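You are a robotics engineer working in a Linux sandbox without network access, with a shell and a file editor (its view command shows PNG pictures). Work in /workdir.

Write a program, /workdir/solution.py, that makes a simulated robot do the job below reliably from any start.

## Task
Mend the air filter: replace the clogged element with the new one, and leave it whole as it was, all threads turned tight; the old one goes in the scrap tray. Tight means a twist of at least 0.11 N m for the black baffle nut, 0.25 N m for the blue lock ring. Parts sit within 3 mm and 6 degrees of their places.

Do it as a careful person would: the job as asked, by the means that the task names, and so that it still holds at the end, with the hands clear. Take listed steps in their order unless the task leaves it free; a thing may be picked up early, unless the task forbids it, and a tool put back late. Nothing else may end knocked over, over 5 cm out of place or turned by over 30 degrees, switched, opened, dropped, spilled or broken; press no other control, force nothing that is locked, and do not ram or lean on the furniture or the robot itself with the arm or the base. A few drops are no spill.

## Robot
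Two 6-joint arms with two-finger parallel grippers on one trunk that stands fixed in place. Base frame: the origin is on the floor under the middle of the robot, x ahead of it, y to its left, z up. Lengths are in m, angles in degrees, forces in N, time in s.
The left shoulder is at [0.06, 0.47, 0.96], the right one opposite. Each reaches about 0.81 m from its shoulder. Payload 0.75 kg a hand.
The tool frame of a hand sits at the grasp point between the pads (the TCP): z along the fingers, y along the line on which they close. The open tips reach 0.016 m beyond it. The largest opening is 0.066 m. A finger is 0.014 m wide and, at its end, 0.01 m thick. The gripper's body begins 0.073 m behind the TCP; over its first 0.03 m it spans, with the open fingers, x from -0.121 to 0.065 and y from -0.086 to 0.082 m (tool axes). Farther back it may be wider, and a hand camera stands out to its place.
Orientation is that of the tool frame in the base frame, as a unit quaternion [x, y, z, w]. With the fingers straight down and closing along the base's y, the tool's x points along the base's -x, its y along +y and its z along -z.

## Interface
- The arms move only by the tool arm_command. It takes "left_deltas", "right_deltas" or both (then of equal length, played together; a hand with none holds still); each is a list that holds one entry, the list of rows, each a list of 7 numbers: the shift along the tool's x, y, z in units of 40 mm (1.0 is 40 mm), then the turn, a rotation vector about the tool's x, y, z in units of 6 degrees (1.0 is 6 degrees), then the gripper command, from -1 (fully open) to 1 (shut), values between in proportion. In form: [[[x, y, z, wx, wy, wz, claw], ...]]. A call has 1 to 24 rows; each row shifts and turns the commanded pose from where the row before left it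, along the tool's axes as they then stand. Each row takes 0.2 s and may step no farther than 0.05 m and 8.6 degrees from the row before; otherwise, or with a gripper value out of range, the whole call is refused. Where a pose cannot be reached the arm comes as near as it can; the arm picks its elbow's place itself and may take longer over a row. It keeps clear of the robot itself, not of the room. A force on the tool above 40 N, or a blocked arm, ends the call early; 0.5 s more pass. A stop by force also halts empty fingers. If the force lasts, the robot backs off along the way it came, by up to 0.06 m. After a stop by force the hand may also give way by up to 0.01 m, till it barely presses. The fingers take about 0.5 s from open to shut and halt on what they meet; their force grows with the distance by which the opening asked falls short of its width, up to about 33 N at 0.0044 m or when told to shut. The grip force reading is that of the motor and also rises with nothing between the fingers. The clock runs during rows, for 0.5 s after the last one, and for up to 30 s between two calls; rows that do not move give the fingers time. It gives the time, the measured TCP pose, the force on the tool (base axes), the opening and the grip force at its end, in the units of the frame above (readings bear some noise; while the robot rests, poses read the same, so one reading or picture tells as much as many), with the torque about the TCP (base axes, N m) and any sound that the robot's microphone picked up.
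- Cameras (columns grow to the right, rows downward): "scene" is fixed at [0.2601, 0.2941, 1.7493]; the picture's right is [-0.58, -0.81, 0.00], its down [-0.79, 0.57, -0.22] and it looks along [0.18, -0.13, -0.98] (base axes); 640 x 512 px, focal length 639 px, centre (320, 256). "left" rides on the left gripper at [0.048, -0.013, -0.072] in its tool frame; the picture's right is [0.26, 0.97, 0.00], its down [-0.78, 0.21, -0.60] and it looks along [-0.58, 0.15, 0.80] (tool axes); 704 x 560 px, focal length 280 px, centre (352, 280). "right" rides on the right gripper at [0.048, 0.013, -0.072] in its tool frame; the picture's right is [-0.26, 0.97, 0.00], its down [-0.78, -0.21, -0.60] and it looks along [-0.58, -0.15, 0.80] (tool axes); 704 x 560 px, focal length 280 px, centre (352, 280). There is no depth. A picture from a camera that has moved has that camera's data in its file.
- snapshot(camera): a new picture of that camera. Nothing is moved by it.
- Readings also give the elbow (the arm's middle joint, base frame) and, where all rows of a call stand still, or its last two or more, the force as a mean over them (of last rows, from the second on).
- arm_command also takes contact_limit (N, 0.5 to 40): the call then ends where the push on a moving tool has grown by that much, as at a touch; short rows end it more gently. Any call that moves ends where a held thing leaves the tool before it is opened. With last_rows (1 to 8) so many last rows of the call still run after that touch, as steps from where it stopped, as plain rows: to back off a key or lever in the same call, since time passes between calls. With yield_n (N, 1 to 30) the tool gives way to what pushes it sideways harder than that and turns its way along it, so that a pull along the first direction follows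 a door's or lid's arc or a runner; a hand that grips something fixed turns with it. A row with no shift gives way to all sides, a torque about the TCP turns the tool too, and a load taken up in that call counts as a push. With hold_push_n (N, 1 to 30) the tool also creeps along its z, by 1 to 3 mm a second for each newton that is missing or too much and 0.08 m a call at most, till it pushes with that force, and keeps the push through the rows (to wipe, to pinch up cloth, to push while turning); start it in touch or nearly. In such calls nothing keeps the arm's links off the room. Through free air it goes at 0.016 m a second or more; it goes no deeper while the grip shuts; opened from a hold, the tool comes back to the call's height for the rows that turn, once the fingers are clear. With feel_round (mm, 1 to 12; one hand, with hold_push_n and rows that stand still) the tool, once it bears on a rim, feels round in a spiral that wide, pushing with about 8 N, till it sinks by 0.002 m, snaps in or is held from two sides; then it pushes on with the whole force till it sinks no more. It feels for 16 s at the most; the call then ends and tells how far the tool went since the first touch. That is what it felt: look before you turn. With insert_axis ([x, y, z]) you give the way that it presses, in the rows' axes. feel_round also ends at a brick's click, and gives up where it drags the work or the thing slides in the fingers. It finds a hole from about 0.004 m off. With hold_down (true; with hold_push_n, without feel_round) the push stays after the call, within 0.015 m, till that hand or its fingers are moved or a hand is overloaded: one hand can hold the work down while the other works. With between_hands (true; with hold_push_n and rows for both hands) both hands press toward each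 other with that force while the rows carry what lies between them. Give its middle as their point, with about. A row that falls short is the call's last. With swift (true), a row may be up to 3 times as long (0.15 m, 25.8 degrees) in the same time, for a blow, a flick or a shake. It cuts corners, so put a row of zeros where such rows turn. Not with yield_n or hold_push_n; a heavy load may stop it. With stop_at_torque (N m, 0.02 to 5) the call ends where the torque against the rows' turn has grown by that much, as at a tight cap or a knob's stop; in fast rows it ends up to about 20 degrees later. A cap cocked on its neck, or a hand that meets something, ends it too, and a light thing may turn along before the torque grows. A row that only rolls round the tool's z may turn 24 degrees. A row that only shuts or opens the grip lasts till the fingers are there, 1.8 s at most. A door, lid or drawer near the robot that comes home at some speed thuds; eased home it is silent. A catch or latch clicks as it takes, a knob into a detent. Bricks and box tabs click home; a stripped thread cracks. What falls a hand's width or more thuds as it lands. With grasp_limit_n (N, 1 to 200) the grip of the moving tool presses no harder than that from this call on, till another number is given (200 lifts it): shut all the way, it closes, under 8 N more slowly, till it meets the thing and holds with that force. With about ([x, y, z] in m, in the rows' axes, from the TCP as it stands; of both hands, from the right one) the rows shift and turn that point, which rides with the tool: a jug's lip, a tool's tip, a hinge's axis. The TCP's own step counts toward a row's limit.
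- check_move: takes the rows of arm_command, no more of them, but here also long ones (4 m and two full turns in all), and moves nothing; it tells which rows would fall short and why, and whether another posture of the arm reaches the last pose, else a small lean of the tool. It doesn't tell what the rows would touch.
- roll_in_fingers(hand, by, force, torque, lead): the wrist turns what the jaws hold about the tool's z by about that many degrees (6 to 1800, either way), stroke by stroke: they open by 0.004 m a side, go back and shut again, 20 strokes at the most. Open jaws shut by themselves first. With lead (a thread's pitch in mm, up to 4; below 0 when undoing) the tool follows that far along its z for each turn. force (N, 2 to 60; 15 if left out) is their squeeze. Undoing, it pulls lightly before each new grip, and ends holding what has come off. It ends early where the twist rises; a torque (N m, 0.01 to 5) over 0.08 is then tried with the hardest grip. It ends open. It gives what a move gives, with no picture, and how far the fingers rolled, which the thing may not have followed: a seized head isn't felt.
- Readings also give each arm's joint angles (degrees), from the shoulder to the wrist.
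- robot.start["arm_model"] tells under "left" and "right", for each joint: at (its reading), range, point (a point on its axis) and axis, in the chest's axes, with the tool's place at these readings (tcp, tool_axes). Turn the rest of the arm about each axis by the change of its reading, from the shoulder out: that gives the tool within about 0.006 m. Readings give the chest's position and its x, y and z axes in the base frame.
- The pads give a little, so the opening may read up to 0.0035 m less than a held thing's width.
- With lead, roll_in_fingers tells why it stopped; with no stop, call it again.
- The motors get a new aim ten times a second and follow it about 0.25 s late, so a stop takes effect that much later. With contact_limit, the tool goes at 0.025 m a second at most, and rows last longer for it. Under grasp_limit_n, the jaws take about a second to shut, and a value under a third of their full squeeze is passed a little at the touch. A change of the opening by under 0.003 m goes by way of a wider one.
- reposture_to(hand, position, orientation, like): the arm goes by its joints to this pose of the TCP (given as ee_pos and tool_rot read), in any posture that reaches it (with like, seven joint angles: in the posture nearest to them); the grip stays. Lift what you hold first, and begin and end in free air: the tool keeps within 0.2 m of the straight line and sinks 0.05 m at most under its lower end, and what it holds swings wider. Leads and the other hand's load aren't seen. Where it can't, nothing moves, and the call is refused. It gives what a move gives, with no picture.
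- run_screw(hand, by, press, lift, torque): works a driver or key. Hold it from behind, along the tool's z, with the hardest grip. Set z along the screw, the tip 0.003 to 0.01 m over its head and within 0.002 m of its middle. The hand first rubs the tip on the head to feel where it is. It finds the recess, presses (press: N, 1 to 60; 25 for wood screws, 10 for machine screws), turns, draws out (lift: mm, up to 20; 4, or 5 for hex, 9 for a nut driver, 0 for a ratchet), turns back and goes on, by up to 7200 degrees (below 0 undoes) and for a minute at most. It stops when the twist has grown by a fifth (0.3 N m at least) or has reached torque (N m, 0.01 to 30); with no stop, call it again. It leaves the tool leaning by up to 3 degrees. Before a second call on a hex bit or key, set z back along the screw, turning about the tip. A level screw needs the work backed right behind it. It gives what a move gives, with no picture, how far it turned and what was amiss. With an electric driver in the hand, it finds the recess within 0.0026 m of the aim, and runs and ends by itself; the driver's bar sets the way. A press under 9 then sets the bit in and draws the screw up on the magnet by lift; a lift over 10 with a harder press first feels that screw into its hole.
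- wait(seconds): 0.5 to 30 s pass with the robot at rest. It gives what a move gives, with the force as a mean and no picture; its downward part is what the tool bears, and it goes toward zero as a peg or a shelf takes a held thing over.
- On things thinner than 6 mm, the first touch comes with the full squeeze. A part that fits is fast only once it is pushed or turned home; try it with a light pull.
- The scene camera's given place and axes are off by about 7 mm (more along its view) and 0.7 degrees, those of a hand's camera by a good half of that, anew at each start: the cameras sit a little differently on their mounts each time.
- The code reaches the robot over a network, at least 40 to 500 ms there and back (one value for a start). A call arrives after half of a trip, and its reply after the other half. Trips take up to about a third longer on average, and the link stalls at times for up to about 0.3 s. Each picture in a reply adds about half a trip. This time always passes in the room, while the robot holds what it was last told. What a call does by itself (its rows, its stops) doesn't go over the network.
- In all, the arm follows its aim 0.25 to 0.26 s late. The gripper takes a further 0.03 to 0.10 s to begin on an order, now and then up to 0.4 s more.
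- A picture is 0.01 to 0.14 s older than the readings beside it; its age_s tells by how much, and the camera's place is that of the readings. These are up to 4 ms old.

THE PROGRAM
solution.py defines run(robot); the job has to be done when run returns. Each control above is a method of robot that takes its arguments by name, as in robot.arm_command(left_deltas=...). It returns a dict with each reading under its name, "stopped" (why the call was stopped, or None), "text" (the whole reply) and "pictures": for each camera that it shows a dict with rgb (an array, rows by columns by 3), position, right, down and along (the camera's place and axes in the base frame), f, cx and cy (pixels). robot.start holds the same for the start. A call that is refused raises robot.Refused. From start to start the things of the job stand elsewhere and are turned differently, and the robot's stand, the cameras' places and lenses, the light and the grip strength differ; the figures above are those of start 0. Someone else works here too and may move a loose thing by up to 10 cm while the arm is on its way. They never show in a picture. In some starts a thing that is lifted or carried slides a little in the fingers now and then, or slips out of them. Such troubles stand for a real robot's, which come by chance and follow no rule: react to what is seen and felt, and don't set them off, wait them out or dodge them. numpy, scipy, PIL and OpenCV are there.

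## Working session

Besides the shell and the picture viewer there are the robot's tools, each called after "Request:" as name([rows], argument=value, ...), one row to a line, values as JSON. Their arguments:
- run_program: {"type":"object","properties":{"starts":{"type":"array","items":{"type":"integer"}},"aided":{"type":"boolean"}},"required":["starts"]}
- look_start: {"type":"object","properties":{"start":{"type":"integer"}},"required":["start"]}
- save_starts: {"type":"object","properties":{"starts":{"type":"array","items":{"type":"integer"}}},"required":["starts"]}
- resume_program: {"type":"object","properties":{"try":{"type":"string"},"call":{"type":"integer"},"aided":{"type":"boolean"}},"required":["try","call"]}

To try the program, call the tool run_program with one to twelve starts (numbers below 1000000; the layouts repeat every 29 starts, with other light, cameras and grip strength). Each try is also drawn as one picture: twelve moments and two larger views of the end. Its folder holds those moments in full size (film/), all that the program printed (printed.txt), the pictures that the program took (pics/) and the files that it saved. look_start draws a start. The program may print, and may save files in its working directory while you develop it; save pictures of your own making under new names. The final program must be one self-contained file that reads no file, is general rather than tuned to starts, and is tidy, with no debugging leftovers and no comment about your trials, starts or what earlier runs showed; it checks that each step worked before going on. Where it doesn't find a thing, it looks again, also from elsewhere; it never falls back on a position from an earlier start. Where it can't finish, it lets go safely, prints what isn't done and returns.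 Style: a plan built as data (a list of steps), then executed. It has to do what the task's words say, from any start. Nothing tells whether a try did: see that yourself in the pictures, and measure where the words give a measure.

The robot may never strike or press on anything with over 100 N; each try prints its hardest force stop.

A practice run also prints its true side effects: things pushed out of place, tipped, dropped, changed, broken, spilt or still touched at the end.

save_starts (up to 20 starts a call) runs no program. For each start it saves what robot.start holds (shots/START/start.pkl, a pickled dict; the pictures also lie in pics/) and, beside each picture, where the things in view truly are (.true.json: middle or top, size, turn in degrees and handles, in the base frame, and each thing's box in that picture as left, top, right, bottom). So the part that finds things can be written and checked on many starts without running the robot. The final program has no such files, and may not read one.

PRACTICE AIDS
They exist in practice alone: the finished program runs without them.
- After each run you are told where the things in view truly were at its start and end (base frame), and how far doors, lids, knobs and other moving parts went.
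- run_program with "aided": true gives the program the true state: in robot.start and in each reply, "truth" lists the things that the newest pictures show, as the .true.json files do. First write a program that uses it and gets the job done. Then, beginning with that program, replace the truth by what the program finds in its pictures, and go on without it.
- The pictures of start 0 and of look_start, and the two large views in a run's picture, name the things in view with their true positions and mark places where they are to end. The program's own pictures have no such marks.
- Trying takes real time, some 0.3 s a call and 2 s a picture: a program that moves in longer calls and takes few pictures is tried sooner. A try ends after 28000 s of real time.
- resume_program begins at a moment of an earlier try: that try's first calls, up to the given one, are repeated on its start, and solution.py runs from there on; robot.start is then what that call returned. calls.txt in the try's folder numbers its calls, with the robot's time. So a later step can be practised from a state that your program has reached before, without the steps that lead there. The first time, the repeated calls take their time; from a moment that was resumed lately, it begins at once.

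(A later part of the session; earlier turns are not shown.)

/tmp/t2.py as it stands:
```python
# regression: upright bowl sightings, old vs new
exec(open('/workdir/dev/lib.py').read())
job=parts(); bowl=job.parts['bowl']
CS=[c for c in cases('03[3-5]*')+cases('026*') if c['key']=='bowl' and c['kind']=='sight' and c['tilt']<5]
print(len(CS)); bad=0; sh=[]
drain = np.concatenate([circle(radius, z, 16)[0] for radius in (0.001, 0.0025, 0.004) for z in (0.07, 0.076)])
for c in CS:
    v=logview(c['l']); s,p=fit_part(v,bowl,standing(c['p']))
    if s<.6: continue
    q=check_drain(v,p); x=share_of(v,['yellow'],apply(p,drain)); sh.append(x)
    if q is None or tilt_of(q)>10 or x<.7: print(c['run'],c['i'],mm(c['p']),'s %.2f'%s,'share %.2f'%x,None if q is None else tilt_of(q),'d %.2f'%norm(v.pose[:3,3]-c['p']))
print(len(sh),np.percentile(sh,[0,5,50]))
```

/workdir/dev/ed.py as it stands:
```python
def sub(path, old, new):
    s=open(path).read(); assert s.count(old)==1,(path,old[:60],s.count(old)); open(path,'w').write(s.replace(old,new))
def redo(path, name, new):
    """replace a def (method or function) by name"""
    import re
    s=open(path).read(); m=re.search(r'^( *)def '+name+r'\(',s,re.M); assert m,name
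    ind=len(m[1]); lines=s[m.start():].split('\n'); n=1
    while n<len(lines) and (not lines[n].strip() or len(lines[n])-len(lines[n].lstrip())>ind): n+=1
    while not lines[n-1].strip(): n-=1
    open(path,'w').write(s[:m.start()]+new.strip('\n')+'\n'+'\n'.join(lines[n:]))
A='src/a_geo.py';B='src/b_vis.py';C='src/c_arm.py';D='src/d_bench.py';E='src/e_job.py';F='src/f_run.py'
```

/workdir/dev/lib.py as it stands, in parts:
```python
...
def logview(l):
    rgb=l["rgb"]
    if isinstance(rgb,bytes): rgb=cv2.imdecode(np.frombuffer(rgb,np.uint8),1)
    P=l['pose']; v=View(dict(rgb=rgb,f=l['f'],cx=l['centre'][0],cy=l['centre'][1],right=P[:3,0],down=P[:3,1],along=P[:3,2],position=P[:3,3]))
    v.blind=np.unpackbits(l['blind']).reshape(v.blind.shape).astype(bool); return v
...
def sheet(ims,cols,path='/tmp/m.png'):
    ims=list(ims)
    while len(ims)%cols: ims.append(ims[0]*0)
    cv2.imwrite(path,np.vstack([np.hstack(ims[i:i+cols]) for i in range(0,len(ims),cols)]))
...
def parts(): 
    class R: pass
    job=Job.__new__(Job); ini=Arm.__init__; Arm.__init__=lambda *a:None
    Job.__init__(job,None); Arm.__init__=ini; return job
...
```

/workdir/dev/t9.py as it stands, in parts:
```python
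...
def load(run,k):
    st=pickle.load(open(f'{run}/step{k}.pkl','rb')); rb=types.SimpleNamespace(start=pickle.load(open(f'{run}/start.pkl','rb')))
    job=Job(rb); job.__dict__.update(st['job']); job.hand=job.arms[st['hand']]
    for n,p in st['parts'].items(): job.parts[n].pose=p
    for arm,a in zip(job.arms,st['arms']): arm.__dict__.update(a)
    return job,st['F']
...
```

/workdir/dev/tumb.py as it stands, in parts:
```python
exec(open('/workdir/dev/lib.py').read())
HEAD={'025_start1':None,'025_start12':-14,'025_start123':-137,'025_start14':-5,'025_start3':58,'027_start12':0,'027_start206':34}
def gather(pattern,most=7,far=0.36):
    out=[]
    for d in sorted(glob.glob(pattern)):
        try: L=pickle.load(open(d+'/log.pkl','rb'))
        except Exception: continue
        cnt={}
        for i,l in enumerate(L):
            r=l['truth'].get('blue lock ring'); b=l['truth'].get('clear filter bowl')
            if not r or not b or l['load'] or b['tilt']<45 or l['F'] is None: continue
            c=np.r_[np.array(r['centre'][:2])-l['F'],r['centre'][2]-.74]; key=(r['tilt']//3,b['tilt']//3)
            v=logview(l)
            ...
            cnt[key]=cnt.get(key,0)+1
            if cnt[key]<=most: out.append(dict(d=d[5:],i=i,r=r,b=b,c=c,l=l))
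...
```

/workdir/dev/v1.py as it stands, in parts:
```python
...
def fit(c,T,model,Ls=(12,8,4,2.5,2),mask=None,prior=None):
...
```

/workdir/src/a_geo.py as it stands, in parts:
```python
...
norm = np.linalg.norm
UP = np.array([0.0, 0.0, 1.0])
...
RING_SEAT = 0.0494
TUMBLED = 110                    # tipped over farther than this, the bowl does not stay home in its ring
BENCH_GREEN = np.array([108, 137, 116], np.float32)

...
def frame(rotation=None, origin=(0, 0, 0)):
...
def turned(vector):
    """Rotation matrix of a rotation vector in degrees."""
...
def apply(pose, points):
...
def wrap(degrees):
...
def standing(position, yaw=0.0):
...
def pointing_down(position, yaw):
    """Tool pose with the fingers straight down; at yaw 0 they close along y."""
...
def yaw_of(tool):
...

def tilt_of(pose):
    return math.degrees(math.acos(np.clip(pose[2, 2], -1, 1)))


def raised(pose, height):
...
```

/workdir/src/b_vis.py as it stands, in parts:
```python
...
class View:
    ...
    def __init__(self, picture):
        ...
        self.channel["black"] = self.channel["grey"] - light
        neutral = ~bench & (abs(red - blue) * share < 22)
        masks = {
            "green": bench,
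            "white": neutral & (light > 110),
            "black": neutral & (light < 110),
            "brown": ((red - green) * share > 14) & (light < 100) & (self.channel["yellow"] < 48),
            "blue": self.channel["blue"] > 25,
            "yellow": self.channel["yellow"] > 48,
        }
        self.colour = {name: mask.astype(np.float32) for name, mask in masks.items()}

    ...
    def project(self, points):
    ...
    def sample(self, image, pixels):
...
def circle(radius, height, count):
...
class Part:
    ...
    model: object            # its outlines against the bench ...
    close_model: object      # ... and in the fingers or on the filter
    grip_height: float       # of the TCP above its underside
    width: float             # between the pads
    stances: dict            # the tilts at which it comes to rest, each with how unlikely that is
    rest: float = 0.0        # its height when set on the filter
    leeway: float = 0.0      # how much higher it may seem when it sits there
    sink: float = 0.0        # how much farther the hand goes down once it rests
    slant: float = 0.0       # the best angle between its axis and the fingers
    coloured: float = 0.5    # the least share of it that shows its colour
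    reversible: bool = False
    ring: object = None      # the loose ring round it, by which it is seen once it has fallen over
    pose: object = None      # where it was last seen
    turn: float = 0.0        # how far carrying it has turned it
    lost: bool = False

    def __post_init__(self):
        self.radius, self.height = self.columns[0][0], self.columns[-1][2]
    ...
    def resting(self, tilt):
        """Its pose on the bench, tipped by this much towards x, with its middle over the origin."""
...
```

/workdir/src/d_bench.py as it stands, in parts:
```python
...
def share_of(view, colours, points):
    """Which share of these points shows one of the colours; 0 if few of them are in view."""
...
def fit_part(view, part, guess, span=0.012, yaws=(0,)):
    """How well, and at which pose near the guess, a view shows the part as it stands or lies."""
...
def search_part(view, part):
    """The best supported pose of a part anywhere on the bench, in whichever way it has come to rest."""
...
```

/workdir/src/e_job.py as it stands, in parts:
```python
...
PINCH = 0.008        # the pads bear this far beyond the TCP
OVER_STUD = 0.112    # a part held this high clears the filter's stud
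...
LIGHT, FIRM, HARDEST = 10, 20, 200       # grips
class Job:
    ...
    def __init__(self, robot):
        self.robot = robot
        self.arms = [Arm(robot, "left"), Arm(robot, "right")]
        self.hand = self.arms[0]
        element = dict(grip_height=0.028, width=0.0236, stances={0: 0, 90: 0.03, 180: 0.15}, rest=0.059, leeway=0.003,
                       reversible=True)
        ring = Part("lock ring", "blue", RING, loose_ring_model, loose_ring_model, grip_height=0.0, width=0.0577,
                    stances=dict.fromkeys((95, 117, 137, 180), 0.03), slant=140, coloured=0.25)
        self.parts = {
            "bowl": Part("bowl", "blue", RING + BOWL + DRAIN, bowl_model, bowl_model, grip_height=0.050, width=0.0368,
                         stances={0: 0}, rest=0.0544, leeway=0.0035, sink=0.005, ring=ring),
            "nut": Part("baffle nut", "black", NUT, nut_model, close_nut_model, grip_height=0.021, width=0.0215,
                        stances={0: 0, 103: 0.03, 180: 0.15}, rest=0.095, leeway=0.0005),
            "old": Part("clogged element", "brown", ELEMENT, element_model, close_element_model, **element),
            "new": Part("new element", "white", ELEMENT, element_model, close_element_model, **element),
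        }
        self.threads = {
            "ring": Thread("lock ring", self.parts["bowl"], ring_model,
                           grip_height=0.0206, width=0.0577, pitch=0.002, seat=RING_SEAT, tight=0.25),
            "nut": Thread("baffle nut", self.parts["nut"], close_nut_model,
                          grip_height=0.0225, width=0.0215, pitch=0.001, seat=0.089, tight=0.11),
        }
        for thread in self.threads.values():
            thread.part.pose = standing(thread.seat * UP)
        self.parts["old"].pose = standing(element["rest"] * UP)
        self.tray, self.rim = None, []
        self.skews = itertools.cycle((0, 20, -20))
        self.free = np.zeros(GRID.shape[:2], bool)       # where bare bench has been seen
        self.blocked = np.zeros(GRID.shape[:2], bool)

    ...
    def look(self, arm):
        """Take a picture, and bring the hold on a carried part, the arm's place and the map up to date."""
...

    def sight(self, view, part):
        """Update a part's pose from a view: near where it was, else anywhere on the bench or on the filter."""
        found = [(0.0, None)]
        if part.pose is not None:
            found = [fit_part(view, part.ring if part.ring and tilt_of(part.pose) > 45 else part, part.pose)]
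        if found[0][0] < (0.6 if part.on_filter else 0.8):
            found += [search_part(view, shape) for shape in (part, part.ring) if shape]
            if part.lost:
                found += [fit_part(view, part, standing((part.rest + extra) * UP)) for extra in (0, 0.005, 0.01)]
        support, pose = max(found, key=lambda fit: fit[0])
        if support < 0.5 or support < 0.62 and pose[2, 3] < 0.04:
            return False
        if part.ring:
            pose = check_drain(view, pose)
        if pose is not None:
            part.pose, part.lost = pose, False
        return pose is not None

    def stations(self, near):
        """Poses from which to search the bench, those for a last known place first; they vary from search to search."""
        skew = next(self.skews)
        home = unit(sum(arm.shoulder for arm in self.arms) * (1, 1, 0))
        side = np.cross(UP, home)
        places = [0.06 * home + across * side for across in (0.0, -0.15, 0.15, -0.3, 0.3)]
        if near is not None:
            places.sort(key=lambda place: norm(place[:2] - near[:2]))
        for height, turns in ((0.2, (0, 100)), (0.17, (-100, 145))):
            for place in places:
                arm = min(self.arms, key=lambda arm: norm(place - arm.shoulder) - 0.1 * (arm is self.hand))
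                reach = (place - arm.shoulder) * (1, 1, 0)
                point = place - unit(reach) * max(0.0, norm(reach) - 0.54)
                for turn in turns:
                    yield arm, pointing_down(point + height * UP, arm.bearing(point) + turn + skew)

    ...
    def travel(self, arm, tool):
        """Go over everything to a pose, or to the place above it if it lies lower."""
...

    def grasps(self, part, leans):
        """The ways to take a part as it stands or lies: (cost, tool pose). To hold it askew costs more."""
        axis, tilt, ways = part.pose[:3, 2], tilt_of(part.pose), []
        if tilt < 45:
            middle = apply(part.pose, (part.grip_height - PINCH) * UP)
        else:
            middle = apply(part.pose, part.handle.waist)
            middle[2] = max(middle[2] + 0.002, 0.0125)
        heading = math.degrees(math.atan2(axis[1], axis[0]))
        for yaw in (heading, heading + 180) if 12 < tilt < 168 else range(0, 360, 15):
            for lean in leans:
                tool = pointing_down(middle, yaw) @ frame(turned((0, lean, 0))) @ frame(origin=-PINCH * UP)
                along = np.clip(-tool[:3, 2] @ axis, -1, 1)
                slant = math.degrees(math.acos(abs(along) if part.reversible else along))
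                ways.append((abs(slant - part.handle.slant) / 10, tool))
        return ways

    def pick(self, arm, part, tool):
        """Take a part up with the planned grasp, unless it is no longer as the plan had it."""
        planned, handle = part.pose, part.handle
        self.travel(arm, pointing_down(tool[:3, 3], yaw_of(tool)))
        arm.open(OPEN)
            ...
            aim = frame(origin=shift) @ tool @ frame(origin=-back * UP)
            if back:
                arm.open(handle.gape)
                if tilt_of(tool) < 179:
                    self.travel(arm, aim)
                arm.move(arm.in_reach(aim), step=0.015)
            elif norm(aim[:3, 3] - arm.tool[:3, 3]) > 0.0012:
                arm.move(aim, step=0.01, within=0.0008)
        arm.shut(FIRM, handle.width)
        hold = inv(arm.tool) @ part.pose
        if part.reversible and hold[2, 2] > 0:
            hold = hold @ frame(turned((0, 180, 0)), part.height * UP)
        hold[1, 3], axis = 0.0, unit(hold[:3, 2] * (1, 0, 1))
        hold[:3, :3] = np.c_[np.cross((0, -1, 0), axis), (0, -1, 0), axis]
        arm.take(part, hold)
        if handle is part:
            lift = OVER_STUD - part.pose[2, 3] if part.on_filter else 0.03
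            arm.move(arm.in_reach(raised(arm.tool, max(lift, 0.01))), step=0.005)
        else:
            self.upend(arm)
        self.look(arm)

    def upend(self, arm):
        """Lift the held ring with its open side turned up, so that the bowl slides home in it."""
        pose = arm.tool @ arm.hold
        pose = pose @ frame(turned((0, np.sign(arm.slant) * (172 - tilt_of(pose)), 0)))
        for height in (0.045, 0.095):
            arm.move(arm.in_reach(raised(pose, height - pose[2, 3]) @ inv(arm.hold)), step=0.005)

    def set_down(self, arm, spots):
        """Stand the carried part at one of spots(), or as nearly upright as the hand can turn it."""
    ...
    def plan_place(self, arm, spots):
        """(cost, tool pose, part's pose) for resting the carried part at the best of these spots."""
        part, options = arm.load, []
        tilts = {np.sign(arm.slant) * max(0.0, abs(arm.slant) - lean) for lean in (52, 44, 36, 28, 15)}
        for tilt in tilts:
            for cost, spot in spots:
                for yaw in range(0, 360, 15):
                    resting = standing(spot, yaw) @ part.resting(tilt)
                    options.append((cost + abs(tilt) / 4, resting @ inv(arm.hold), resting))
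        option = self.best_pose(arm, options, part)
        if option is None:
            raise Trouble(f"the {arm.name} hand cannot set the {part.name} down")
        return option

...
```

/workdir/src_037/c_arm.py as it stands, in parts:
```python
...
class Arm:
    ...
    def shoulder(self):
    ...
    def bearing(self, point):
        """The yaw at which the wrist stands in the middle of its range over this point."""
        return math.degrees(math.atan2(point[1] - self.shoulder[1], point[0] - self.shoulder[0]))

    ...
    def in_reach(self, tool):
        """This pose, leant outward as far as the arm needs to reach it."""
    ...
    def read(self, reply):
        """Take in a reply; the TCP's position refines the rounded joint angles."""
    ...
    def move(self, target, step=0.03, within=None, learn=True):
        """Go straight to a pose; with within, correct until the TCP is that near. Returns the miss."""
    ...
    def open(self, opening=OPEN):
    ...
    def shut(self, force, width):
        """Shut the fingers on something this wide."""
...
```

```bash
cd /workdir; for s in 12 14; do echo == $s; awk '/DROPPED/{f=1} f' runs/038_start$s/dbg.txt | grep -v "jump\|text:" | cut -c1-175 | sed 's/ yaw [-0-9.]* BOWL/ B/' | head -$((s==12?50:10)); done
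```

```text
== 12
154/85 DROPPED bowl from [52.5, 11.6, 182.6]  TRUE [121.0, 32.0] foot -8 tilt 123 B [129.0, 26.0, 23.0] tilt 110 BOWL [129.0, 26.0, 23.0] tilt 110
157/90   #18 sight bowl True [116.8, 35.3, 31.2] tilt 123.1  TRUE [121.0, 32.0] foot -8 tilt 123 B [129.0, 26.0, 23.0] tilt 110
157/90  recovered
161/93   #19 sight bowl True [116.1, 35.2, 31.9] tilt 123.6  TRUE [121.0, 32.0] foot -8 tilt 123 B [129.0, 26.0, 23.0] tilt 110
167/97   #20 sight bowl True [116.2, 35.3, 33.2] tilt 123.2  TRUE [121.0, 32.0] foot -8 tilt 123 B [129.0, 26.0, 23.0] tilt 110
171/100   #21 sight bowl True [116.2, 35.5, 33.5] tilt 122.7  TRUE [121.0, 32.0] foot -8 tilt 123 B [129.0, 26.0, 23.0] tilt 110
173/101    shut l [121.1, 31.7, 40.1] lean 15.3 q6 9.3 lag [-0.0, 0.1, 0.0, 0.0, 0.2, 0.2] op 57.8 16.8 Tz 0.04 
178/103   upended l [123.5, 28.7, 89.9] lean 19.3 q6 4.7 lag [0.1, -0.5, 0.5, -0.0, -0.0, 0.2] op 57.8 15.8 Tz -0.04 
178/104   #22 hold [7.3, -0.1, 6.3] -126.4 s 0.84 at [116.3, 34.1, 86.4] tilt 145.6  TRUE [119.0, 32.0] foot 50 tilt 144 B [134.0, 20.0, 51.0] tilt 144
178/104  pick bowl left True [120.7, 32.3, 38.8] yaw -37 lean 15
178/104   place cost -1.0 [200.0, 206.9, 28.2] tilt 74.4 yaw -120 lean 52
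189/107   #23 hold [7.3, 0.0, 6.7] -125.9 s 0.95 at [199.4, 206.1, 189.4] tilt 73.9  TRUE [197.0, 201.0] foot 150 tilt 72 B [180.0, 172.0, 198.0] tilt 73
193/109   #24 hold [7.3, 0.1, 6.9] -125.6 s 0.76 at [198.6, 204.9, 50.9] tilt 73.9  TRUE [198.0, 202.0] foot 15 tilt 73 B [181.0, 173.0, 63.0] tilt 73
198/111   press aim [200.3, 207.7, 38.3] l [201.9, 206.5, 37.0] lean 51.1 q6 -129.4 lag [0.1, 0.5, -0.0, -0.2, 0.0, -0.1] op 57.8 16.3 Tz 0.05 
202/115   #25 sight bowl False [201.6, 205.8, 26.9] tilt 74.5  TRUE [191.0, 184.0] foot -9 tilt 115 B [180.0, 166.0, 23.0] tilt 106
211/118   #26 sight bowl False [201.6, 205.8, 26.9] tilt 74.5  TRUE [191.0, 184.0] foot -9 tilt 115 B [180.0, 166.0, 23.0] tilt 106
220/120   #27 sight bowl False [201.6, 205.8, 26.9] tilt 74.5  TRUE [191.0, 184.0] foot -9 tilt 115 B [180.0, 166.0, 23.0] tilt 106
224/122   #28 sight bowl False [201.6, 205.8, 26.9] tilt 74.5  TRUE [191.0, 184.0] foot -9 tilt 115 B [180.0, 166.0, 23.0] tilt 106
228/124   #29 sight bowl True [202.6, 196.8, 26.0] tilt 113.8  TRUE [191.0, 184.0] foot -9 tilt 115 B [180.0, 166.0, 23.0] tilt 106
234/127   #30 sight bowl True [195.2, 192.0, 32.4] tilt 115.4  TRUE [191.0, 184.0] foot -9 tilt 115 B [180.0, 166.0, 23.0] tilt 106
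240/131   #31 sight bowl True [196.0, 191.4, 33.7] tilt 115.0  TRUE [191.0, 184.0] foot -9 tilt 115 B [180.0, 166.0, 23.0] tilt 106
244/134   #32 sight bowl True [196.4, 191.8, 34.1] tilt 115.1  TRUE [191.0, 184.0] foot -9 tilt 115 B [180.0, 166.0, 23.0] tilt 106
247/135    shut l [194.2, 188.5, 38.6] lean 28.0 q6 61.1 lag [-0.0, -0.0, -0.1, 0.0, 0.1, 0.1] op 57.7 16.0 Tz -0.01 
254/137   upended l [192.8, 187.7, 93.1] lean 28.7 q6 110.7 lag [-0.1, 0.1, -0.3, -0.0, 0.4, 0.1] op 57.8 15.7 Tz 0.09 
254/138   #33 hold [-5.6, 0.0, 2.1] 143.0 s 0.32 at [195.8, 192.8, 93.9] tilt 171.8  TRUE [194.0, 191.0] foot 49 tilt 130 B [183.0, 174.0, 72.0] tilt 120
254/138  pick bowl left True [200.7, 193.5, 39.2] yaw 60 lean 28
254/138   place cost 4.5 [15.9, 302.1, 31.5] tilt 99.0 yaw 15 lean 44
264/141   #34 hold [-5.6, 0.0, 2.1] 143.0 s 0.26 at [18.1, 302.8, 202.7] tilt 99.6  TRUE [11.0, 301.0] foot 163 tilt 58 B [-17.0, 294.0, 213.0] tilt 66
264/141   place cost 4.7 [165.8, 266.2, 31.5] tilt 99.0 yaw -45 lean 44
272/143   #35 hold [-5.6, 0.0, 2.1] 143.0 s 0.27 at [165.5, 266.5, 157.5] tilt 98.8  TRUE [160.0, 271.0] foot 117 tilt 57 B [141.0, 292.0, 167.0] tilt 66
272/143   place cost 5.5 [160.1, 83.1, 31.5] tilt 99.0 yaw 60 lean 44
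281/146   #36 hold [-5.6, 0.0, 2.1] 143.0 s 0.25 at [158.8, 84.5, 155.6] tilt 99.2  TRUE [154.0, 77.0] foot 115 tilt 58 B [140.0, 53.0, 165.0] tilt 67
281/146   place cost 5.6 [125.8, 357.8, 31.5] tilt 99.0 yaw 45 lean 44
287/148   #37 hold [-5.6, 0.0, 2.1] 143.0 s 0.36 at [126.6, 357.0, 156.5] tilt 98.8  TRUE [122.0, 352.0] foot 117 tilt 57 B [102.0, 333.0, 166.0] tilt 66
290/150   #38 hold [-5.6, 0.0, 2.1] 143.0 s 0.24 at [126.8, 356.2, 52.8] tilt 99.0  TRUE [121.0, 351.0] foot 13 tilt 57 B [101.0, 332.0, 62.0] tilt 67
296/152   press aim [124.0, 356.0, 37.0] l [124.2, 355.1, 36.8] lean 44.2 q6 27.5 lag [0.0, 0.6, -0.0, -0.2, -0.7, -0.0] op 57.8 15.6 Tz -0.07 
300/156   #39 sight bowl False [126.0, 356.9, 31.3] tilt 98.8  TRUE [109.0, 336.0] foot -10 tilt 93 B [91.0, 316.0, 22.0] tilt 106
308/159   #40 sight bowl False [126.0, 356.9, 31.3] tilt 98.8  TRUE [109.0, 336.0] foot -10 tilt 93 B [91.0, 316.0, 22.0] tilt 106
312/161   #41 sight bowl False [126.0, 356.9, 31.3] tilt 98.8  TRUE [109.0, 336.0] foot -10 tilt 93 B [91.0, 316.0, 22.0] tilt 106
317/163   #42 sight bowl True [118.8, 344.2, 25.1] tilt 92.9  TRUE [109.0, 336.0] foot -10 tilt 93 B [91.0, 316.0, 22.0] tilt 106
322/166   #43 sight bowl True [115.8, 344.5, 26.6] tilt 92.2  TRUE [109.0, 336.0] foot -10 tilt 93 B [91.0, 316.0, 22.0] tilt 106
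330/170   #44 sight bowl True [115.4, 345.1, 27.9] tilt 92.4  TRUE [109.0, 336.0] foot -10 tilt 93 B [91.0, 316.0, 22.0] tilt 106
333/172   #45 sight bowl True [115.5, 345.3, 29.2] tilt 93.1  TRUE [109.0, 336.0] foot -10 tilt 93 B [91.0, 316.0, 22.0] tilt 106
337/173    shut l [87.6, 309.0, 35.9] lean 38.0 q6 140.8 lag [-0.0, 0.1, 0.0, 0.0, -0.0, -0.3] op 36.8 17.7 Tz 0.07 
339/175   #46 hold [-31.3, 1.1, 34.5] 58.5 s 0.65 at [115.1, 345.8, 59.6] tilt 96.5  TRUE [111.0, 336.0] foot 22 tilt 95 B [93.0, 315.0, 54.0] tilt 106
339/175  pick bowl left True [90.2, 307.9, 36.3] yaw 52 lean 38
339/175   place cost -14.7 [201.5, 177.5, 7.3] tilt 14.5 yaw 45 lean 44
350/178   #47 hold [-30.8, 0.1, 33.7] 58.5 s 0.73 at [200.6, 178.0, 129.6] tilt 14.0  TRUE [201.0, 178.0] foot 109 tilt 23 B [192.0, 170.0, 164.0] tilt 23
353/180   #48 hold [-30.7, -0.1, 33.6] 58.4 s 0.75 at [199.8, 178.1, 24.2] tilt 14.1  TRUE [202.0, 179.0] foot 2 tilt 23 B [193.0, 171.0, 57.0] tilt 23
356/181   press aim [202.0, 178.5, 52.8] l [202.4, 176.6, 55.1] lean 44.5 q6 52.0 lag [0.1, -0.1, 0.8, -0.5, -1.0, -0.8] op 36.7 16.9 Tz -0.18 
== 14
148/79 DROPPED bowl from [-16.4, 56.3, 184.8]  TRUE [-21.0, 166.0] foot 0 tilt 180 B [-25.0, 155.0, 28.0] tilt 131 BOWL [-25.0, 155.0, 28.0] tilt 131
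152/84   #19 sight bowl True [-20.4, 165.5, 16.4] tilt 165.0  TRUE [-21.0, 166.0] foot 0 tilt 180 B [-25.0, 155.0, 28.0] tilt 131
152/84  recovered
155/86   #20 sight bowl True [-20.0, 165.2, 16.9] tilt 165.0  TRUE [-21.0, 166.0] foot 0 tilt 180 B [-25.0, 155.0, 28.0] tilt 131
159/88   #21 sight bowl True [-20.3, 163.2, 14.2] tilt 165.0  TRUE [-21.0, 166.0] foot 0 tilt 180 B [-25.0, 155.0, 28.0] tilt 131
162/90   #22 sight bowl True [-20.3, 165.2, 17.2] tilt 165.0  TRUE [-21.0, 166.0] foot 0 tilt 180 B [-25.0, 155.0, 28.0] tilt 131
166/92   #23 sight bowl True [-20.2, 165.3, 16.9] tilt 165.0  TRUE [-21.0, 166.0] foot 0 tilt 180 B [-25.0, 155.0, 28.0] tilt 131
172/95   #24 sight bowl True [-21.3, 164.0, 16.2] tilt 165.0  TRUE [-21.0, 166.0] foot 0 tilt 180 B [-25.0, 155.0, 28.0] tilt 131
179/99   #25 sight bowl False [-21.3, 164.0, 16.2] tilt 165.0  TRUE [-26.0, 176.0] foot 0 tilt 180 B [-28.0, 166.0, 29.0] tilt 125
189/102   #26 sight bowl True [-25.2, 176.3, 16.6] tilt 165.0  TRUE [-26.0, 176.0] foot 0 tilt 180 B [-28.0, 166.0, 29.0] tilt 125
```

```bash
cd /workdir; cat > /tmp/a.py <<'E'
exec(open('/workdir/dev/lib.py').read())
ims=[]
for s,ids in [(1,[18,24,35,38]),(14,[24,25,26,27]),(12,[25,26,39,40])]:
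    L=pickle.load(open(f'runs/038_start{s}/log.pkl','rb'))
    for i in ids:
        v=logview(L[i]); im=cv2.resize(v.rgb[:,:,::-1],(400,318),interpolation=cv2.INTER_AREA); cv2.putText(im,f'{s} #{i}',(5,20),0,0.7,(0,0,255),2); ims.append(im)
sheet(ims,4)
E
python3 /tmp/a.py;  awk '/DROPPED/{f=1} f' runs/038_start12/dbg.txt | grep -v "jump\|text:" | cut -c1-150 | sed 's/ yaw [-0-9.]* BOWL/ B/' | sed -n 51,72p; awk '/DROPPED/{f=1} f' runs/038_start14/dbg.txt | cut -c1-150 | sed -n 8,16p
```

```text
361/185   #49 sight bowl True [207.2, 180.5, 2.9] tilt 0.7  TRUE [207.0, 181.0] foot 0 tilt 0 B [207.0, 181.0, 39.0] tilt 0
370/189   #50 sight bowl True [206.8, 180.7, 4.1] tilt 1.5  TRUE [207.0, 181.0] foot 0 tilt 0 B [207.0, 181.0, 39.0] tilt 0
373/192   #51 sight bowl True [206.5, 180.7, 3.3] tilt 1.7  TRUE [207.0, 181.0] foot 0 tilt 0 B [207.0, 181.0, 39.0] tilt 0
376/194   #52 sight bowl True [206.6, 180.5, 2.4] tilt 2.1  TRUE [207.0, 181.0] foot 0 tilt 0 B [207.0, 181.0, 39.0] tilt 0
380/196    shut l [205.4, 179.6, 52.7] lean 0.2 q6 -4.9 lag [0.1, -0.0, 0.1, -0.1, 0.0, 0.1] op 36.6 16.1 Tz -0.03 
383/198   #53 hold [-0.4, 1.4, 54.2] 0.1 s 0.84 at [205.2, 181.1, 26.4] tilt 1.2  TRUE [206.0, 182.0] foot 25 tilt 0 B [206.0, 181.0, 68.
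383/198  pick bowl left True [207.6, 180.8, 52.9] yaw -30 lean 0
383/198 FETCHED  TRUE [206.0, 182.0] foot 25 tilt 0 B [206.0, 181.0, 68.0] tilt 0 [-0.4, 1.4, 54.2] slant 0.1
394/205 DROPPED bowl from [57.2, 20.8, 181.8]  TRUE [136.0, 16.0] foot -11 tilt 116 B [162.0, 8.0, 22.0] tilt 103 BOWL [162.0, 8.0, 22.0] 
408/216   #57 sight bowl True [133.0, 13.3, 33.6] tilt 138.2  TRUE [136.0, 16.0] foot -11 tilt 116 B [162.0, 8.0, 22.0] tilt 103
408/216  recovered
414/219   #58 sight bowl True [129.9, 19.0, 32.3] tilt 117.2  TRUE [136.0, 16.0] foot -11 tilt 116 B [162.0, 8.0, 22.0] tilt 103
414/219  pick bowl left False [138.0, 15.7, 37.4] yaw 25 lean 0
419/222   #59 sight bowl True [130.6, 18.4, 32.1] tilt 117.5  TRUE [136.0, 16.0] foot -11 tilt 116 B [162.0, 8.0, 22.0] tilt 103
425/226   #60 sight bowl True [130.5, 18.7, 33.3] tilt 119.1  TRUE [136.0, 16.0] foot -11 tilt 116 B [162.0, 8.0, 22.0] tilt 103
437/234   #61 sight bowl True [130.5, 18.7, 34.2] tilt 117.3  TRUE [136.0, 16.0] foot -11 tilt 116 B [162.0, 8.0, 22.0] tilt 103
449/242    shut l [137.3, 15.0, 47.8] lean 28.9 q6 60.1 lag [-0.0, 0.4, 0.3, -0.1, -0.1, -0.1] op 56.6 15.8 Tz -0.05 
456/244   upended l [126.9, 16.0, 56.0] lean 18.4 q6 19.9 lag [0.8, -3.6, -0.5, -0.2, -0.4, 1.4] op 57.2 16.8 Tz 0.0 
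456/245   #62 hold [13.2, 0.0, 8.2] -146.2 s 0.14 at [112.5, 20.4, 52.1] tilt 162.4  TRUE [112.0, 19.0] foot 0 tilt 108 B [142.0, 8.0, 30.
456/245  pick bowl left True [133.4, 18.0, 38.7] yaw -16 lean 28
456/245   place cost 5.3 [200.0, 184.3, 30.4] tilt 94.2 yaw -90 lean 52
468/248   #63 hold [13.2, 0.0, 8.2] -146.2 s 0.28 at [190.5, 179.2, 156.3] tilt 94.7  TRUE [192.0, 171.0] foot 120 tilt 41 B [194.0, 151.0
172/95   #24 sight bowl True [-21.3, 164.0, 16.2] tilt 165.0  TRUE [-21.0, 166.0] foot 0 tilt 180 yaw 43.0 BOWL [-25.0, 155.0, 28.0] tilt 131
179/99   #25 sight bowl False [-21.3, 164.0, 16.2] tilt 165.0  TRUE [-26.0, 176.0] foot 0 tilt 180 yaw 43.0 BOWL [-28.0, 166.0, 29.0] tilt 125
189/102   #26 sight bowl True [-25.2, 176.3, 16.6] tilt 165.0  TRUE [-26.0, 176.0] foot 0 tilt 180 yaw 43.0 BOWL [-28.0, 166.0, 29.0] tilt 125
189/102  pick bowl left False [-22.5, 162.6, 23.2] yaw 50 lean 46
193/104   #27 sight bowl True [-25.6, 176.2, 16.8] tilt 165.0  TRUE [-26.0, 176.0] foot 0 tilt 180 yaw 43.0 BOWL [-28.0, 166.0, 29.0] tilt 125
198/109   #28 sight bowl True [-25.8, 176.2, 17.2] tilt 165.0  TRUE [-26.0, 176.0] foot 0 tilt 180 yaw 43.0 BOWL [-28.0, 166.0, 29.0] tilt 125
198/109  recovered
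201/111   #29 sight bowl True [-25.6, 176.4, 16.7] tilt 165.0  TRUE [-26.0, 176.0] foot 0 tilt 180 yaw 43.0 BOWL [-28.0, 166.0, 29.0] tilt 125
205/113   #30 sight bowl True [-25.2, 176.3, 16.4] tilt 165.0  TRUE [-26.0, 176.0] foot 0 tilt 180 yaw 43.0 BOWL [-28.0, 166.0, 29.0] tilt 125
```

View /tmp/m.png

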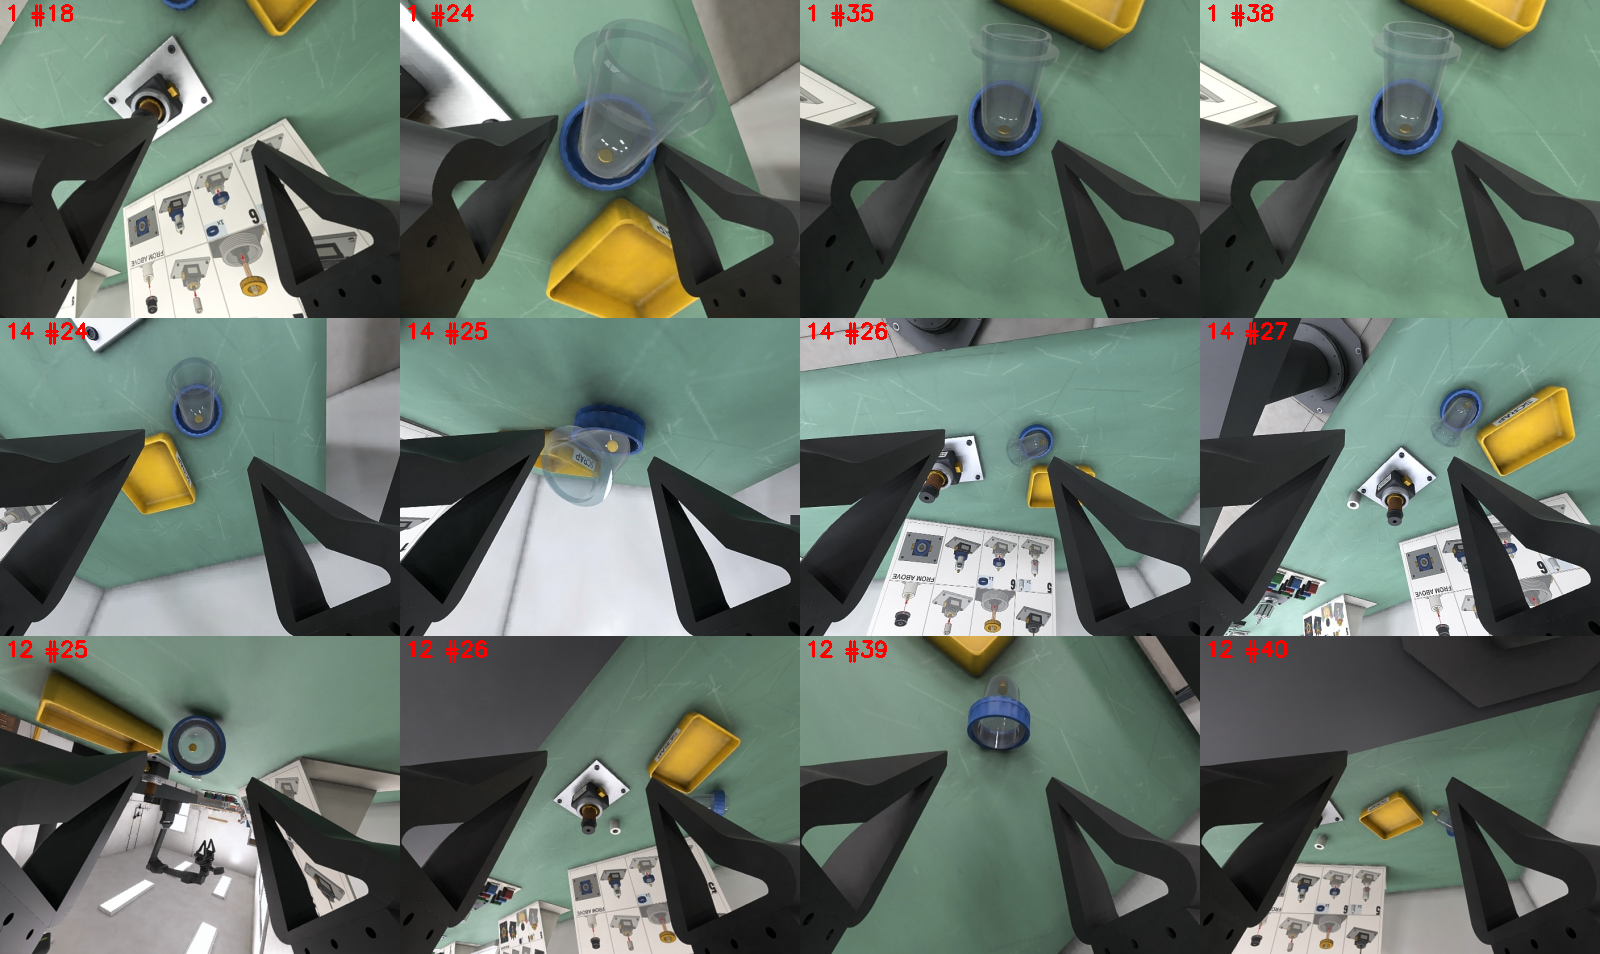

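```bash
cd /workdir; cat > /tmp/e.py <<'E'
exec(open('/workdir/dev/ed.py').read())
redo(D,'check_drain','''
def judge_by_drain(view, bowl, pose):
    """The bowl's pose, given its ring's, as the brass drain bears it out; None if the view leaves it open.

    The bowl stands in its ring, lies in it, or has slid back out of it. A ring flat on its back is
    given a slight tilt towards the drain.
    """
    def shows_drain(pose, play):
        points = [circle(play * radius, z, 16)[0] for radius in (0.001, 0.0025, 0.004) for z in (0.07, 0.076)]
        return share_of(view, ["brass"], apply(pose, np.concatenate(points))) > 0.5 / play ** 2

    tilt, place = tilt_of(pose), apply(pose, bowl.ring.waist) * (1, 1, 0)
    if tilt < 45:
        return pose if shows_drain(pose, 1) else None
    if tilt > 160:
        points = np.concatenate([circle(radius, 0.01, 36)[0] for radius in (0.007, 0.01, 0.013)])
        brass = view.sample(view.colour["brass"], view.project(place + points))
        return standing(place, heading_of(brass @ points)) @ bowl.ring.resting(179) if brass.sum() > 2 else None
    for turn in (0, 180):
        lying = standing(place, heading_of(pose[:3, 2]) + turn) @ bowl.resting(LYING)
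        if abs(lying[:3, 2] @ pose[:3, 2]) > 0.92 and shows_drain(lying, 3):
            return lying
    return pose if tilt > TUMBLED else None
''')
sub(A,'TUMBLED = 110                    # tipped over farther than this, the bowl does not stay home in its ring\n','LYING, TUMBLED = 104, 110        # the tilt of the bowl as it lies in its ring, and beyond which it has slid back\n')
sub(A,'''def tilt_of(pose):''','''def heading_of(vector):
    return math.degrees(math.atan2(vector[1], vector[0]))


def tilt_of(pose):''')
sub(C,'return math.degrees(math.atan2(point[1] - self.shoulder[1], point[0] - self.shoulder[0]))','return heading_of(point[:2] - self.shoulder[:2])')
sub(B,'''            "yellow": self.channel["yellow"] > 48,
''','''            "yellow": self.channel["yellow"] > 48,
            "brass": self.channel["yellow"] > 18,
''')
redo(E,'sight','''
    def sight(self, view, part):
        """Update a part's pose from a view: near where it was, else anywhere on the bench or on the filter."""
        found = [(0.0, None)]
        if part.pose is not None:
            found = [fit_part(view, part.ring if part.ring and tilt_of(part.pose) > 45 else part, part.pose)]
        if found[0][0] < (0.6 if part.on_filter else 0.8):
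            found += [search_part(view, shape) for shape in (part, part.ring) if shape]
            if part.lost:
                found += [fit_part(view, part, standing((part.rest + extra) * UP)) for extra in (0, 0.005, 0.01)]
        found.sort(key=lambda fit: -fit[0])
        for support, pose in found:
            if support < max(0.5, found[0][0] - 0.15) or support < 0.62 and pose[2, 3] < 0.04:
                break
            pose = judge_by_drain(view, part, pose) if part.ring else pose
            if pose is not None:
                part.pose, part.lost = pose, False
                return True
        return False
''')
sub(E,'''            places.sort(key=lambda place: norm(place[:2] - near[:2]))
''','''            places = sorted([near * (1, 1, 0), *places], key=lambda place: norm(place[:2] - near[:2]))
''')
redo(E,'grasps','''
    def grasps(self, part, leans):
        """The ways to take a part as it stands or lies: (cost, tool pose). To hold it askew costs more."""
        axis, tilt, handle, ways = part.pose[:3, 2], tilt_of(part.pose), part.handle, []
        if tilt < 45:
            middle = apply(part.pose, (part.grip_height - PINCH) * UP)
        else:
            middle = apply(part.pose, handle.waist)
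            middle[2] = max(middle[2] + 0.002, 0.0125)
        crosswise = 12 < tilt < 168 or handle is not part
        for yaw in heading_of(axis) + np.array([0, 180]) if crosswise else range(0, 360, 15):
            for lean in leans:
                tool = pointing_down(middle, yaw) @ frame(turned((0, lean, 0))) @ frame(origin=-PINCH * UP)
                along = np.clip(-tool[:3, 2] @ axis, -1, 1)
                slant = math.degrees(math.acos(abs(along) if part.reversible else along))
                if handle is part:
                    ways.append((slant / 10, tool))
                elif tool[:2, 2] @ axis[:2] < 1e-6:       # not over the bowl, which sticks out on the other side
                    ways.append((abs(slant - min(tilt, 163)) / 10, tool))
        return ways
''')
sub(E,'arm.shut(FIRM, handle.width)','arm.shut(FIRM if handle is part else HARDEST, handle.width)')
sub(E,'''        if handle is part:
            lift = OVER_STUD - part.pose[2, 3] if part.on_filter else 0.03
            arm.move(arm.in_reach(raised(arm.tool, max(lift, 0.01))), step=0.005)
        else:
            self.upend(arm)
        self.look(arm)
''','''        lift = OVER_STUD - part.pose[2, 3] if part.on_filter else 0.03
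        arm.move(arm.in_reach(raised(arm.tool, max(lift, 0.01))), step=0.005)
        if handle is not part:
            self.upend(arm)
        self.look(arm)
''')
redo(E,'upend','''
    def upend(self, arm):
        """Tip the held ring farther over, so that the bowl slides home in it."""
        place, tilt = arm.tool[:3, 3], tilt_of(arm.tool @ arm.hold)
        lean = np.clip(arm.slant - np.sign(arm.slant) * (tilt + 25), -45, 45)
        side = np.copysign(90, wrap(yaw_of(arm.tool) - arm.bearing(place)))
        self.travel(arm, pointing_down(place, arm.bearing(place) + side) @ frame(turned((0, lean, 0))))
''')
sub(E,'''        tilts = {np.sign(arm.slant) * max(0.0, abs(arm.slant) - lean) for lean in (52, 44, 36, 28, 15)}
''','''        least = LYING - 6 if arm.opening > part.width + 0.012 else 0.0       # held by its ring, it could slide out
        tilts = {np.sign(arm.slant) * max(least, abs(arm.slant) - lean) for lean in (52, 44, 36, 28, 15)}
''')
sub(B,'''    slant: float = 0.0       # the best angle between its axis and the fingers
''','')
sub(E,'0.03), slant=140, coloured','0.03), coloured')
E
python3 /tmp/e.py; sed -i 's/check_drain(v,p)/judge_by_drain(v,bowl,p)/' /tmp/t2.py; sed -i "s/\['yellow'\],apply/['brass'],apply/" /tmp/t2.py
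cat > /tmp/t1.py <<'E'
exec(open('/workdir/dev/tumb.py').read())
from multiprocessing import Pool
import os
job=parts(); bowl=job.parts['bowl']; ring=bowl.ring
if not os.path.exists('/tmp/tumb2.pkl'): pickle.dump(gather('runs/02[57]_*',4,.3)+gather('runs/038_*',9,.3),open('/tmp/tumb2.pkl','wb'))
CS=pickle.load(open('/tmp/tumb2.pkl','rb'))
def one(k):
    cs=CS[k]; v=logview(cs['l']); c=cs['c']; bowl.pose=None; ok=job.sight(v,bowl); p=bowl.pose
    hd=np.array(cs['r']['centre'][:2])-cs['b']['centre'][:2]
    f='-' if p is None else f"e{norm(apply(p,ring.waist)-c)*1000:.0f} t{tilt_of(p):.0f} dh{wrap(heading_of(p[:3,2])-heading_of(hd)):.0f}"
    return f"{cs['d'][1:].replace('start','')}#{cs['i']} r{cs['r']['tilt']} d{norm(v.pose[:3,3]-c)*100:.0f}: {f}"
with Pool(2) as p: print(' | '.join(p.map(one,range(len(CS)))))
E
time python3 /tmp/t1.py; python3 /tmp/t2.py
```

```text
25_1#19 r132 d25: e3 t133 dh150 | 25_1#20 r132 d26: e4 t135 dh138 | 25_1#30 r132 d24: - | 25_1#32 r132 d29: - | 25_12#24 r116 d27: e3 t117 dh180 | 25_12#26 r116 d21: e4 t104 dh179 | 25_12#27 r116 d15: e5 t104 dh178 | 25_12#28 r116 d10: - | 25_123#20 r93 d21: e3 t104 dh-176 | 25_123#22 r93 d21: e4 t104 dh-176 | 25_123#24 r93 d21: e4 t104 dh-176 | 25_123#25 r93 d17: e4 t104 dh-176 | 25_123#51 r90 d20: - | 25_123#52 r90 d21: - | 25_123#54 r90 d21: - | 25_14#23 r175 d28: e2 t179 dh2 | 25_3#18 r135 d25: e1 t137 dh-15 | 25_3#22 r135 d18: e3 t136 dh-13 | 25_3#26 r135 d18: e3 t137 dh-13 | 25_3#30 r135 d18: e3 t136 dh-14 | 27_12#18 r124 d25: e2 t125 dh-178 | 27_123#19 r95 d21: e4 t104 dh-177 | 27_123#20 r95 d17: - | 27_123#21 r95 d12: - | 27_123#36 r135 d27: e1 t137 dh16 | 27_123#43 r135 d19: e1 t135 dh16 | 27_123#50 r135 d19: e1 t135 dh16 | 27_123#57 r135 d19: e1 t136 dh16 | 27_206#18 r116 d25: e3 t104 dh-180 |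 27_206#25 r116 d20: e3 t104 dh180 | 27_206#28 r116 d20: e3 t104 dh180 | 27_206#31 r116 d21: e3 t104 dh180 | 38_1#21 r177 d22: e1 t179 dh3 | 38_1#22 r177 d22: e1 t179 dh6 | 38_1#23 r177 d14: e2 t179 dh8 | 38_1#30 r180 d16: e4 t179 dh-8 | 38_1#34 r180 d21: e4 t179 dh-10 | 38_1#35 r180 d14: e5 t179 dh-4 | 38_1#37 r180 d22: e4 t179 dh-9 | 38_1#38 r180 d14: e6 t179 dh-8 | 38_1#41 r180 d22: e5 t179 dh-7 | 38_1#42 r180 d14: e6 t179 dh-8 | 38_1#46 r180 d21: e5 t179 dh-8 | 38_1#47 r180 d14: e6 t179 dh-6 | 38_12#18 r123 d25: e3 t123 dh-180 | 38_12#19 r123 d19: e2 t124 dh178 | 38_12#20 r123 d14: e1 t122 dh179 | 38_12#21 r123 d10: - | 38_12#25 r115 d17: - | 38_12#30 r115 d19: e3 t104 dh-178 | 38_12#31 r115 d14: - | 38_12#32 r115 d10: e4 t104 dh-178 | 38_12#39 r93 d17: e3 t104 dh-176 | 38_12#43 r93 d20: e4 t104 dh-176 | 38_12#44 r93 d17: - | 38_12#45 r93 d12: - | 38_12#55 r116 d29: e3 t104 dh-179 | 38_12#58 r116 d19: e3 t104 dh-179 | 38_12#59 r116 d19: e3 t104 dh-179 | 38_12#60 r116 d14: e2 t118 dh-171 | 38_12#61 r116 d10: - | 38_12#72 r180 d29: e1 t179 dh-7 | 38_12#75 r180 d21: e1 t179 dh-8 | 38_12#76 r180 d14: e1 t179 dh-7 | 38_12#78 r180 d21: e1 t179 dh-10 | 38_12#79 r180 d14: e1 t179 dh-8 | 38_12#81 r180 d22: e1 t179 dh-10 | 38_12#82 r180 d14: e1 t179 dh-8 | 38_12#84 r180 d21: e1 t179 dh-12 | 38_12#85 r180 d14: e1 t179 dh-10 | 38_14#20 r180 d29: e1 t179 dh0 | 38_14#21 r180 d29: e1 t179 dh-2 | 38_14#22 r180 d29: e1 t179 dh-3 | 38_14#23 r180 d29: e1 t179 dh0 | 38_14#24 r180 d21: e1 t179 dh7 | 38_14#25 r180 d14: - | 38_14#26 r180 d30: e1 t179 dh2 | 38_14#27 r180 d28: e1 t179 dh2 | 38_14#28 r180 d28: e1 t179 dh2 | 38_14#29 r180 d29: e1 t179 dh4 | 38_14#30 r180 d29: e1 t179 dh6 | 38_14#31 r180 d29: e1 t179 dh6 | 38_14#32 r180 d29: e1 t179 dh2 | 38_14#33 r180 d30: e1 t179 dh2 | 38_3#18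 r126 d23: e4 t104 dh178 | 38_3#19 r126 d19: e4 t104 dh178 | 38_3#20 r126 d14: e4 t104 dh178 | 38_3#21 r126 d10: e4 t104 dh178 | 38_3#35 r117 d26: e1 t117 dh-179 | 38_3#36 r117 d26: e1 t117 dh-179 | 38_3#37 r117 d20: e1 t118 dh-180 | 38_3#38 r117 d14: - | 38_3#39 r117 d10: - | 38_3#43 r90 d17: - | 38_3#44 r90 d25: - | 38_3#45 r90 d25: - | 38_3#47 r90 d19: - | 38_3#48 r90 d24: - | 38_3#49 r90 d26: - | 38_3#50 r90 d29: - | 38_3#52 r90 d25: - | 38_3#53 r90 d28: -
196
196 [0.84 1.   1.  ]
real	1m49.651s
user	2m43.941s
sys	0m1.470s
```

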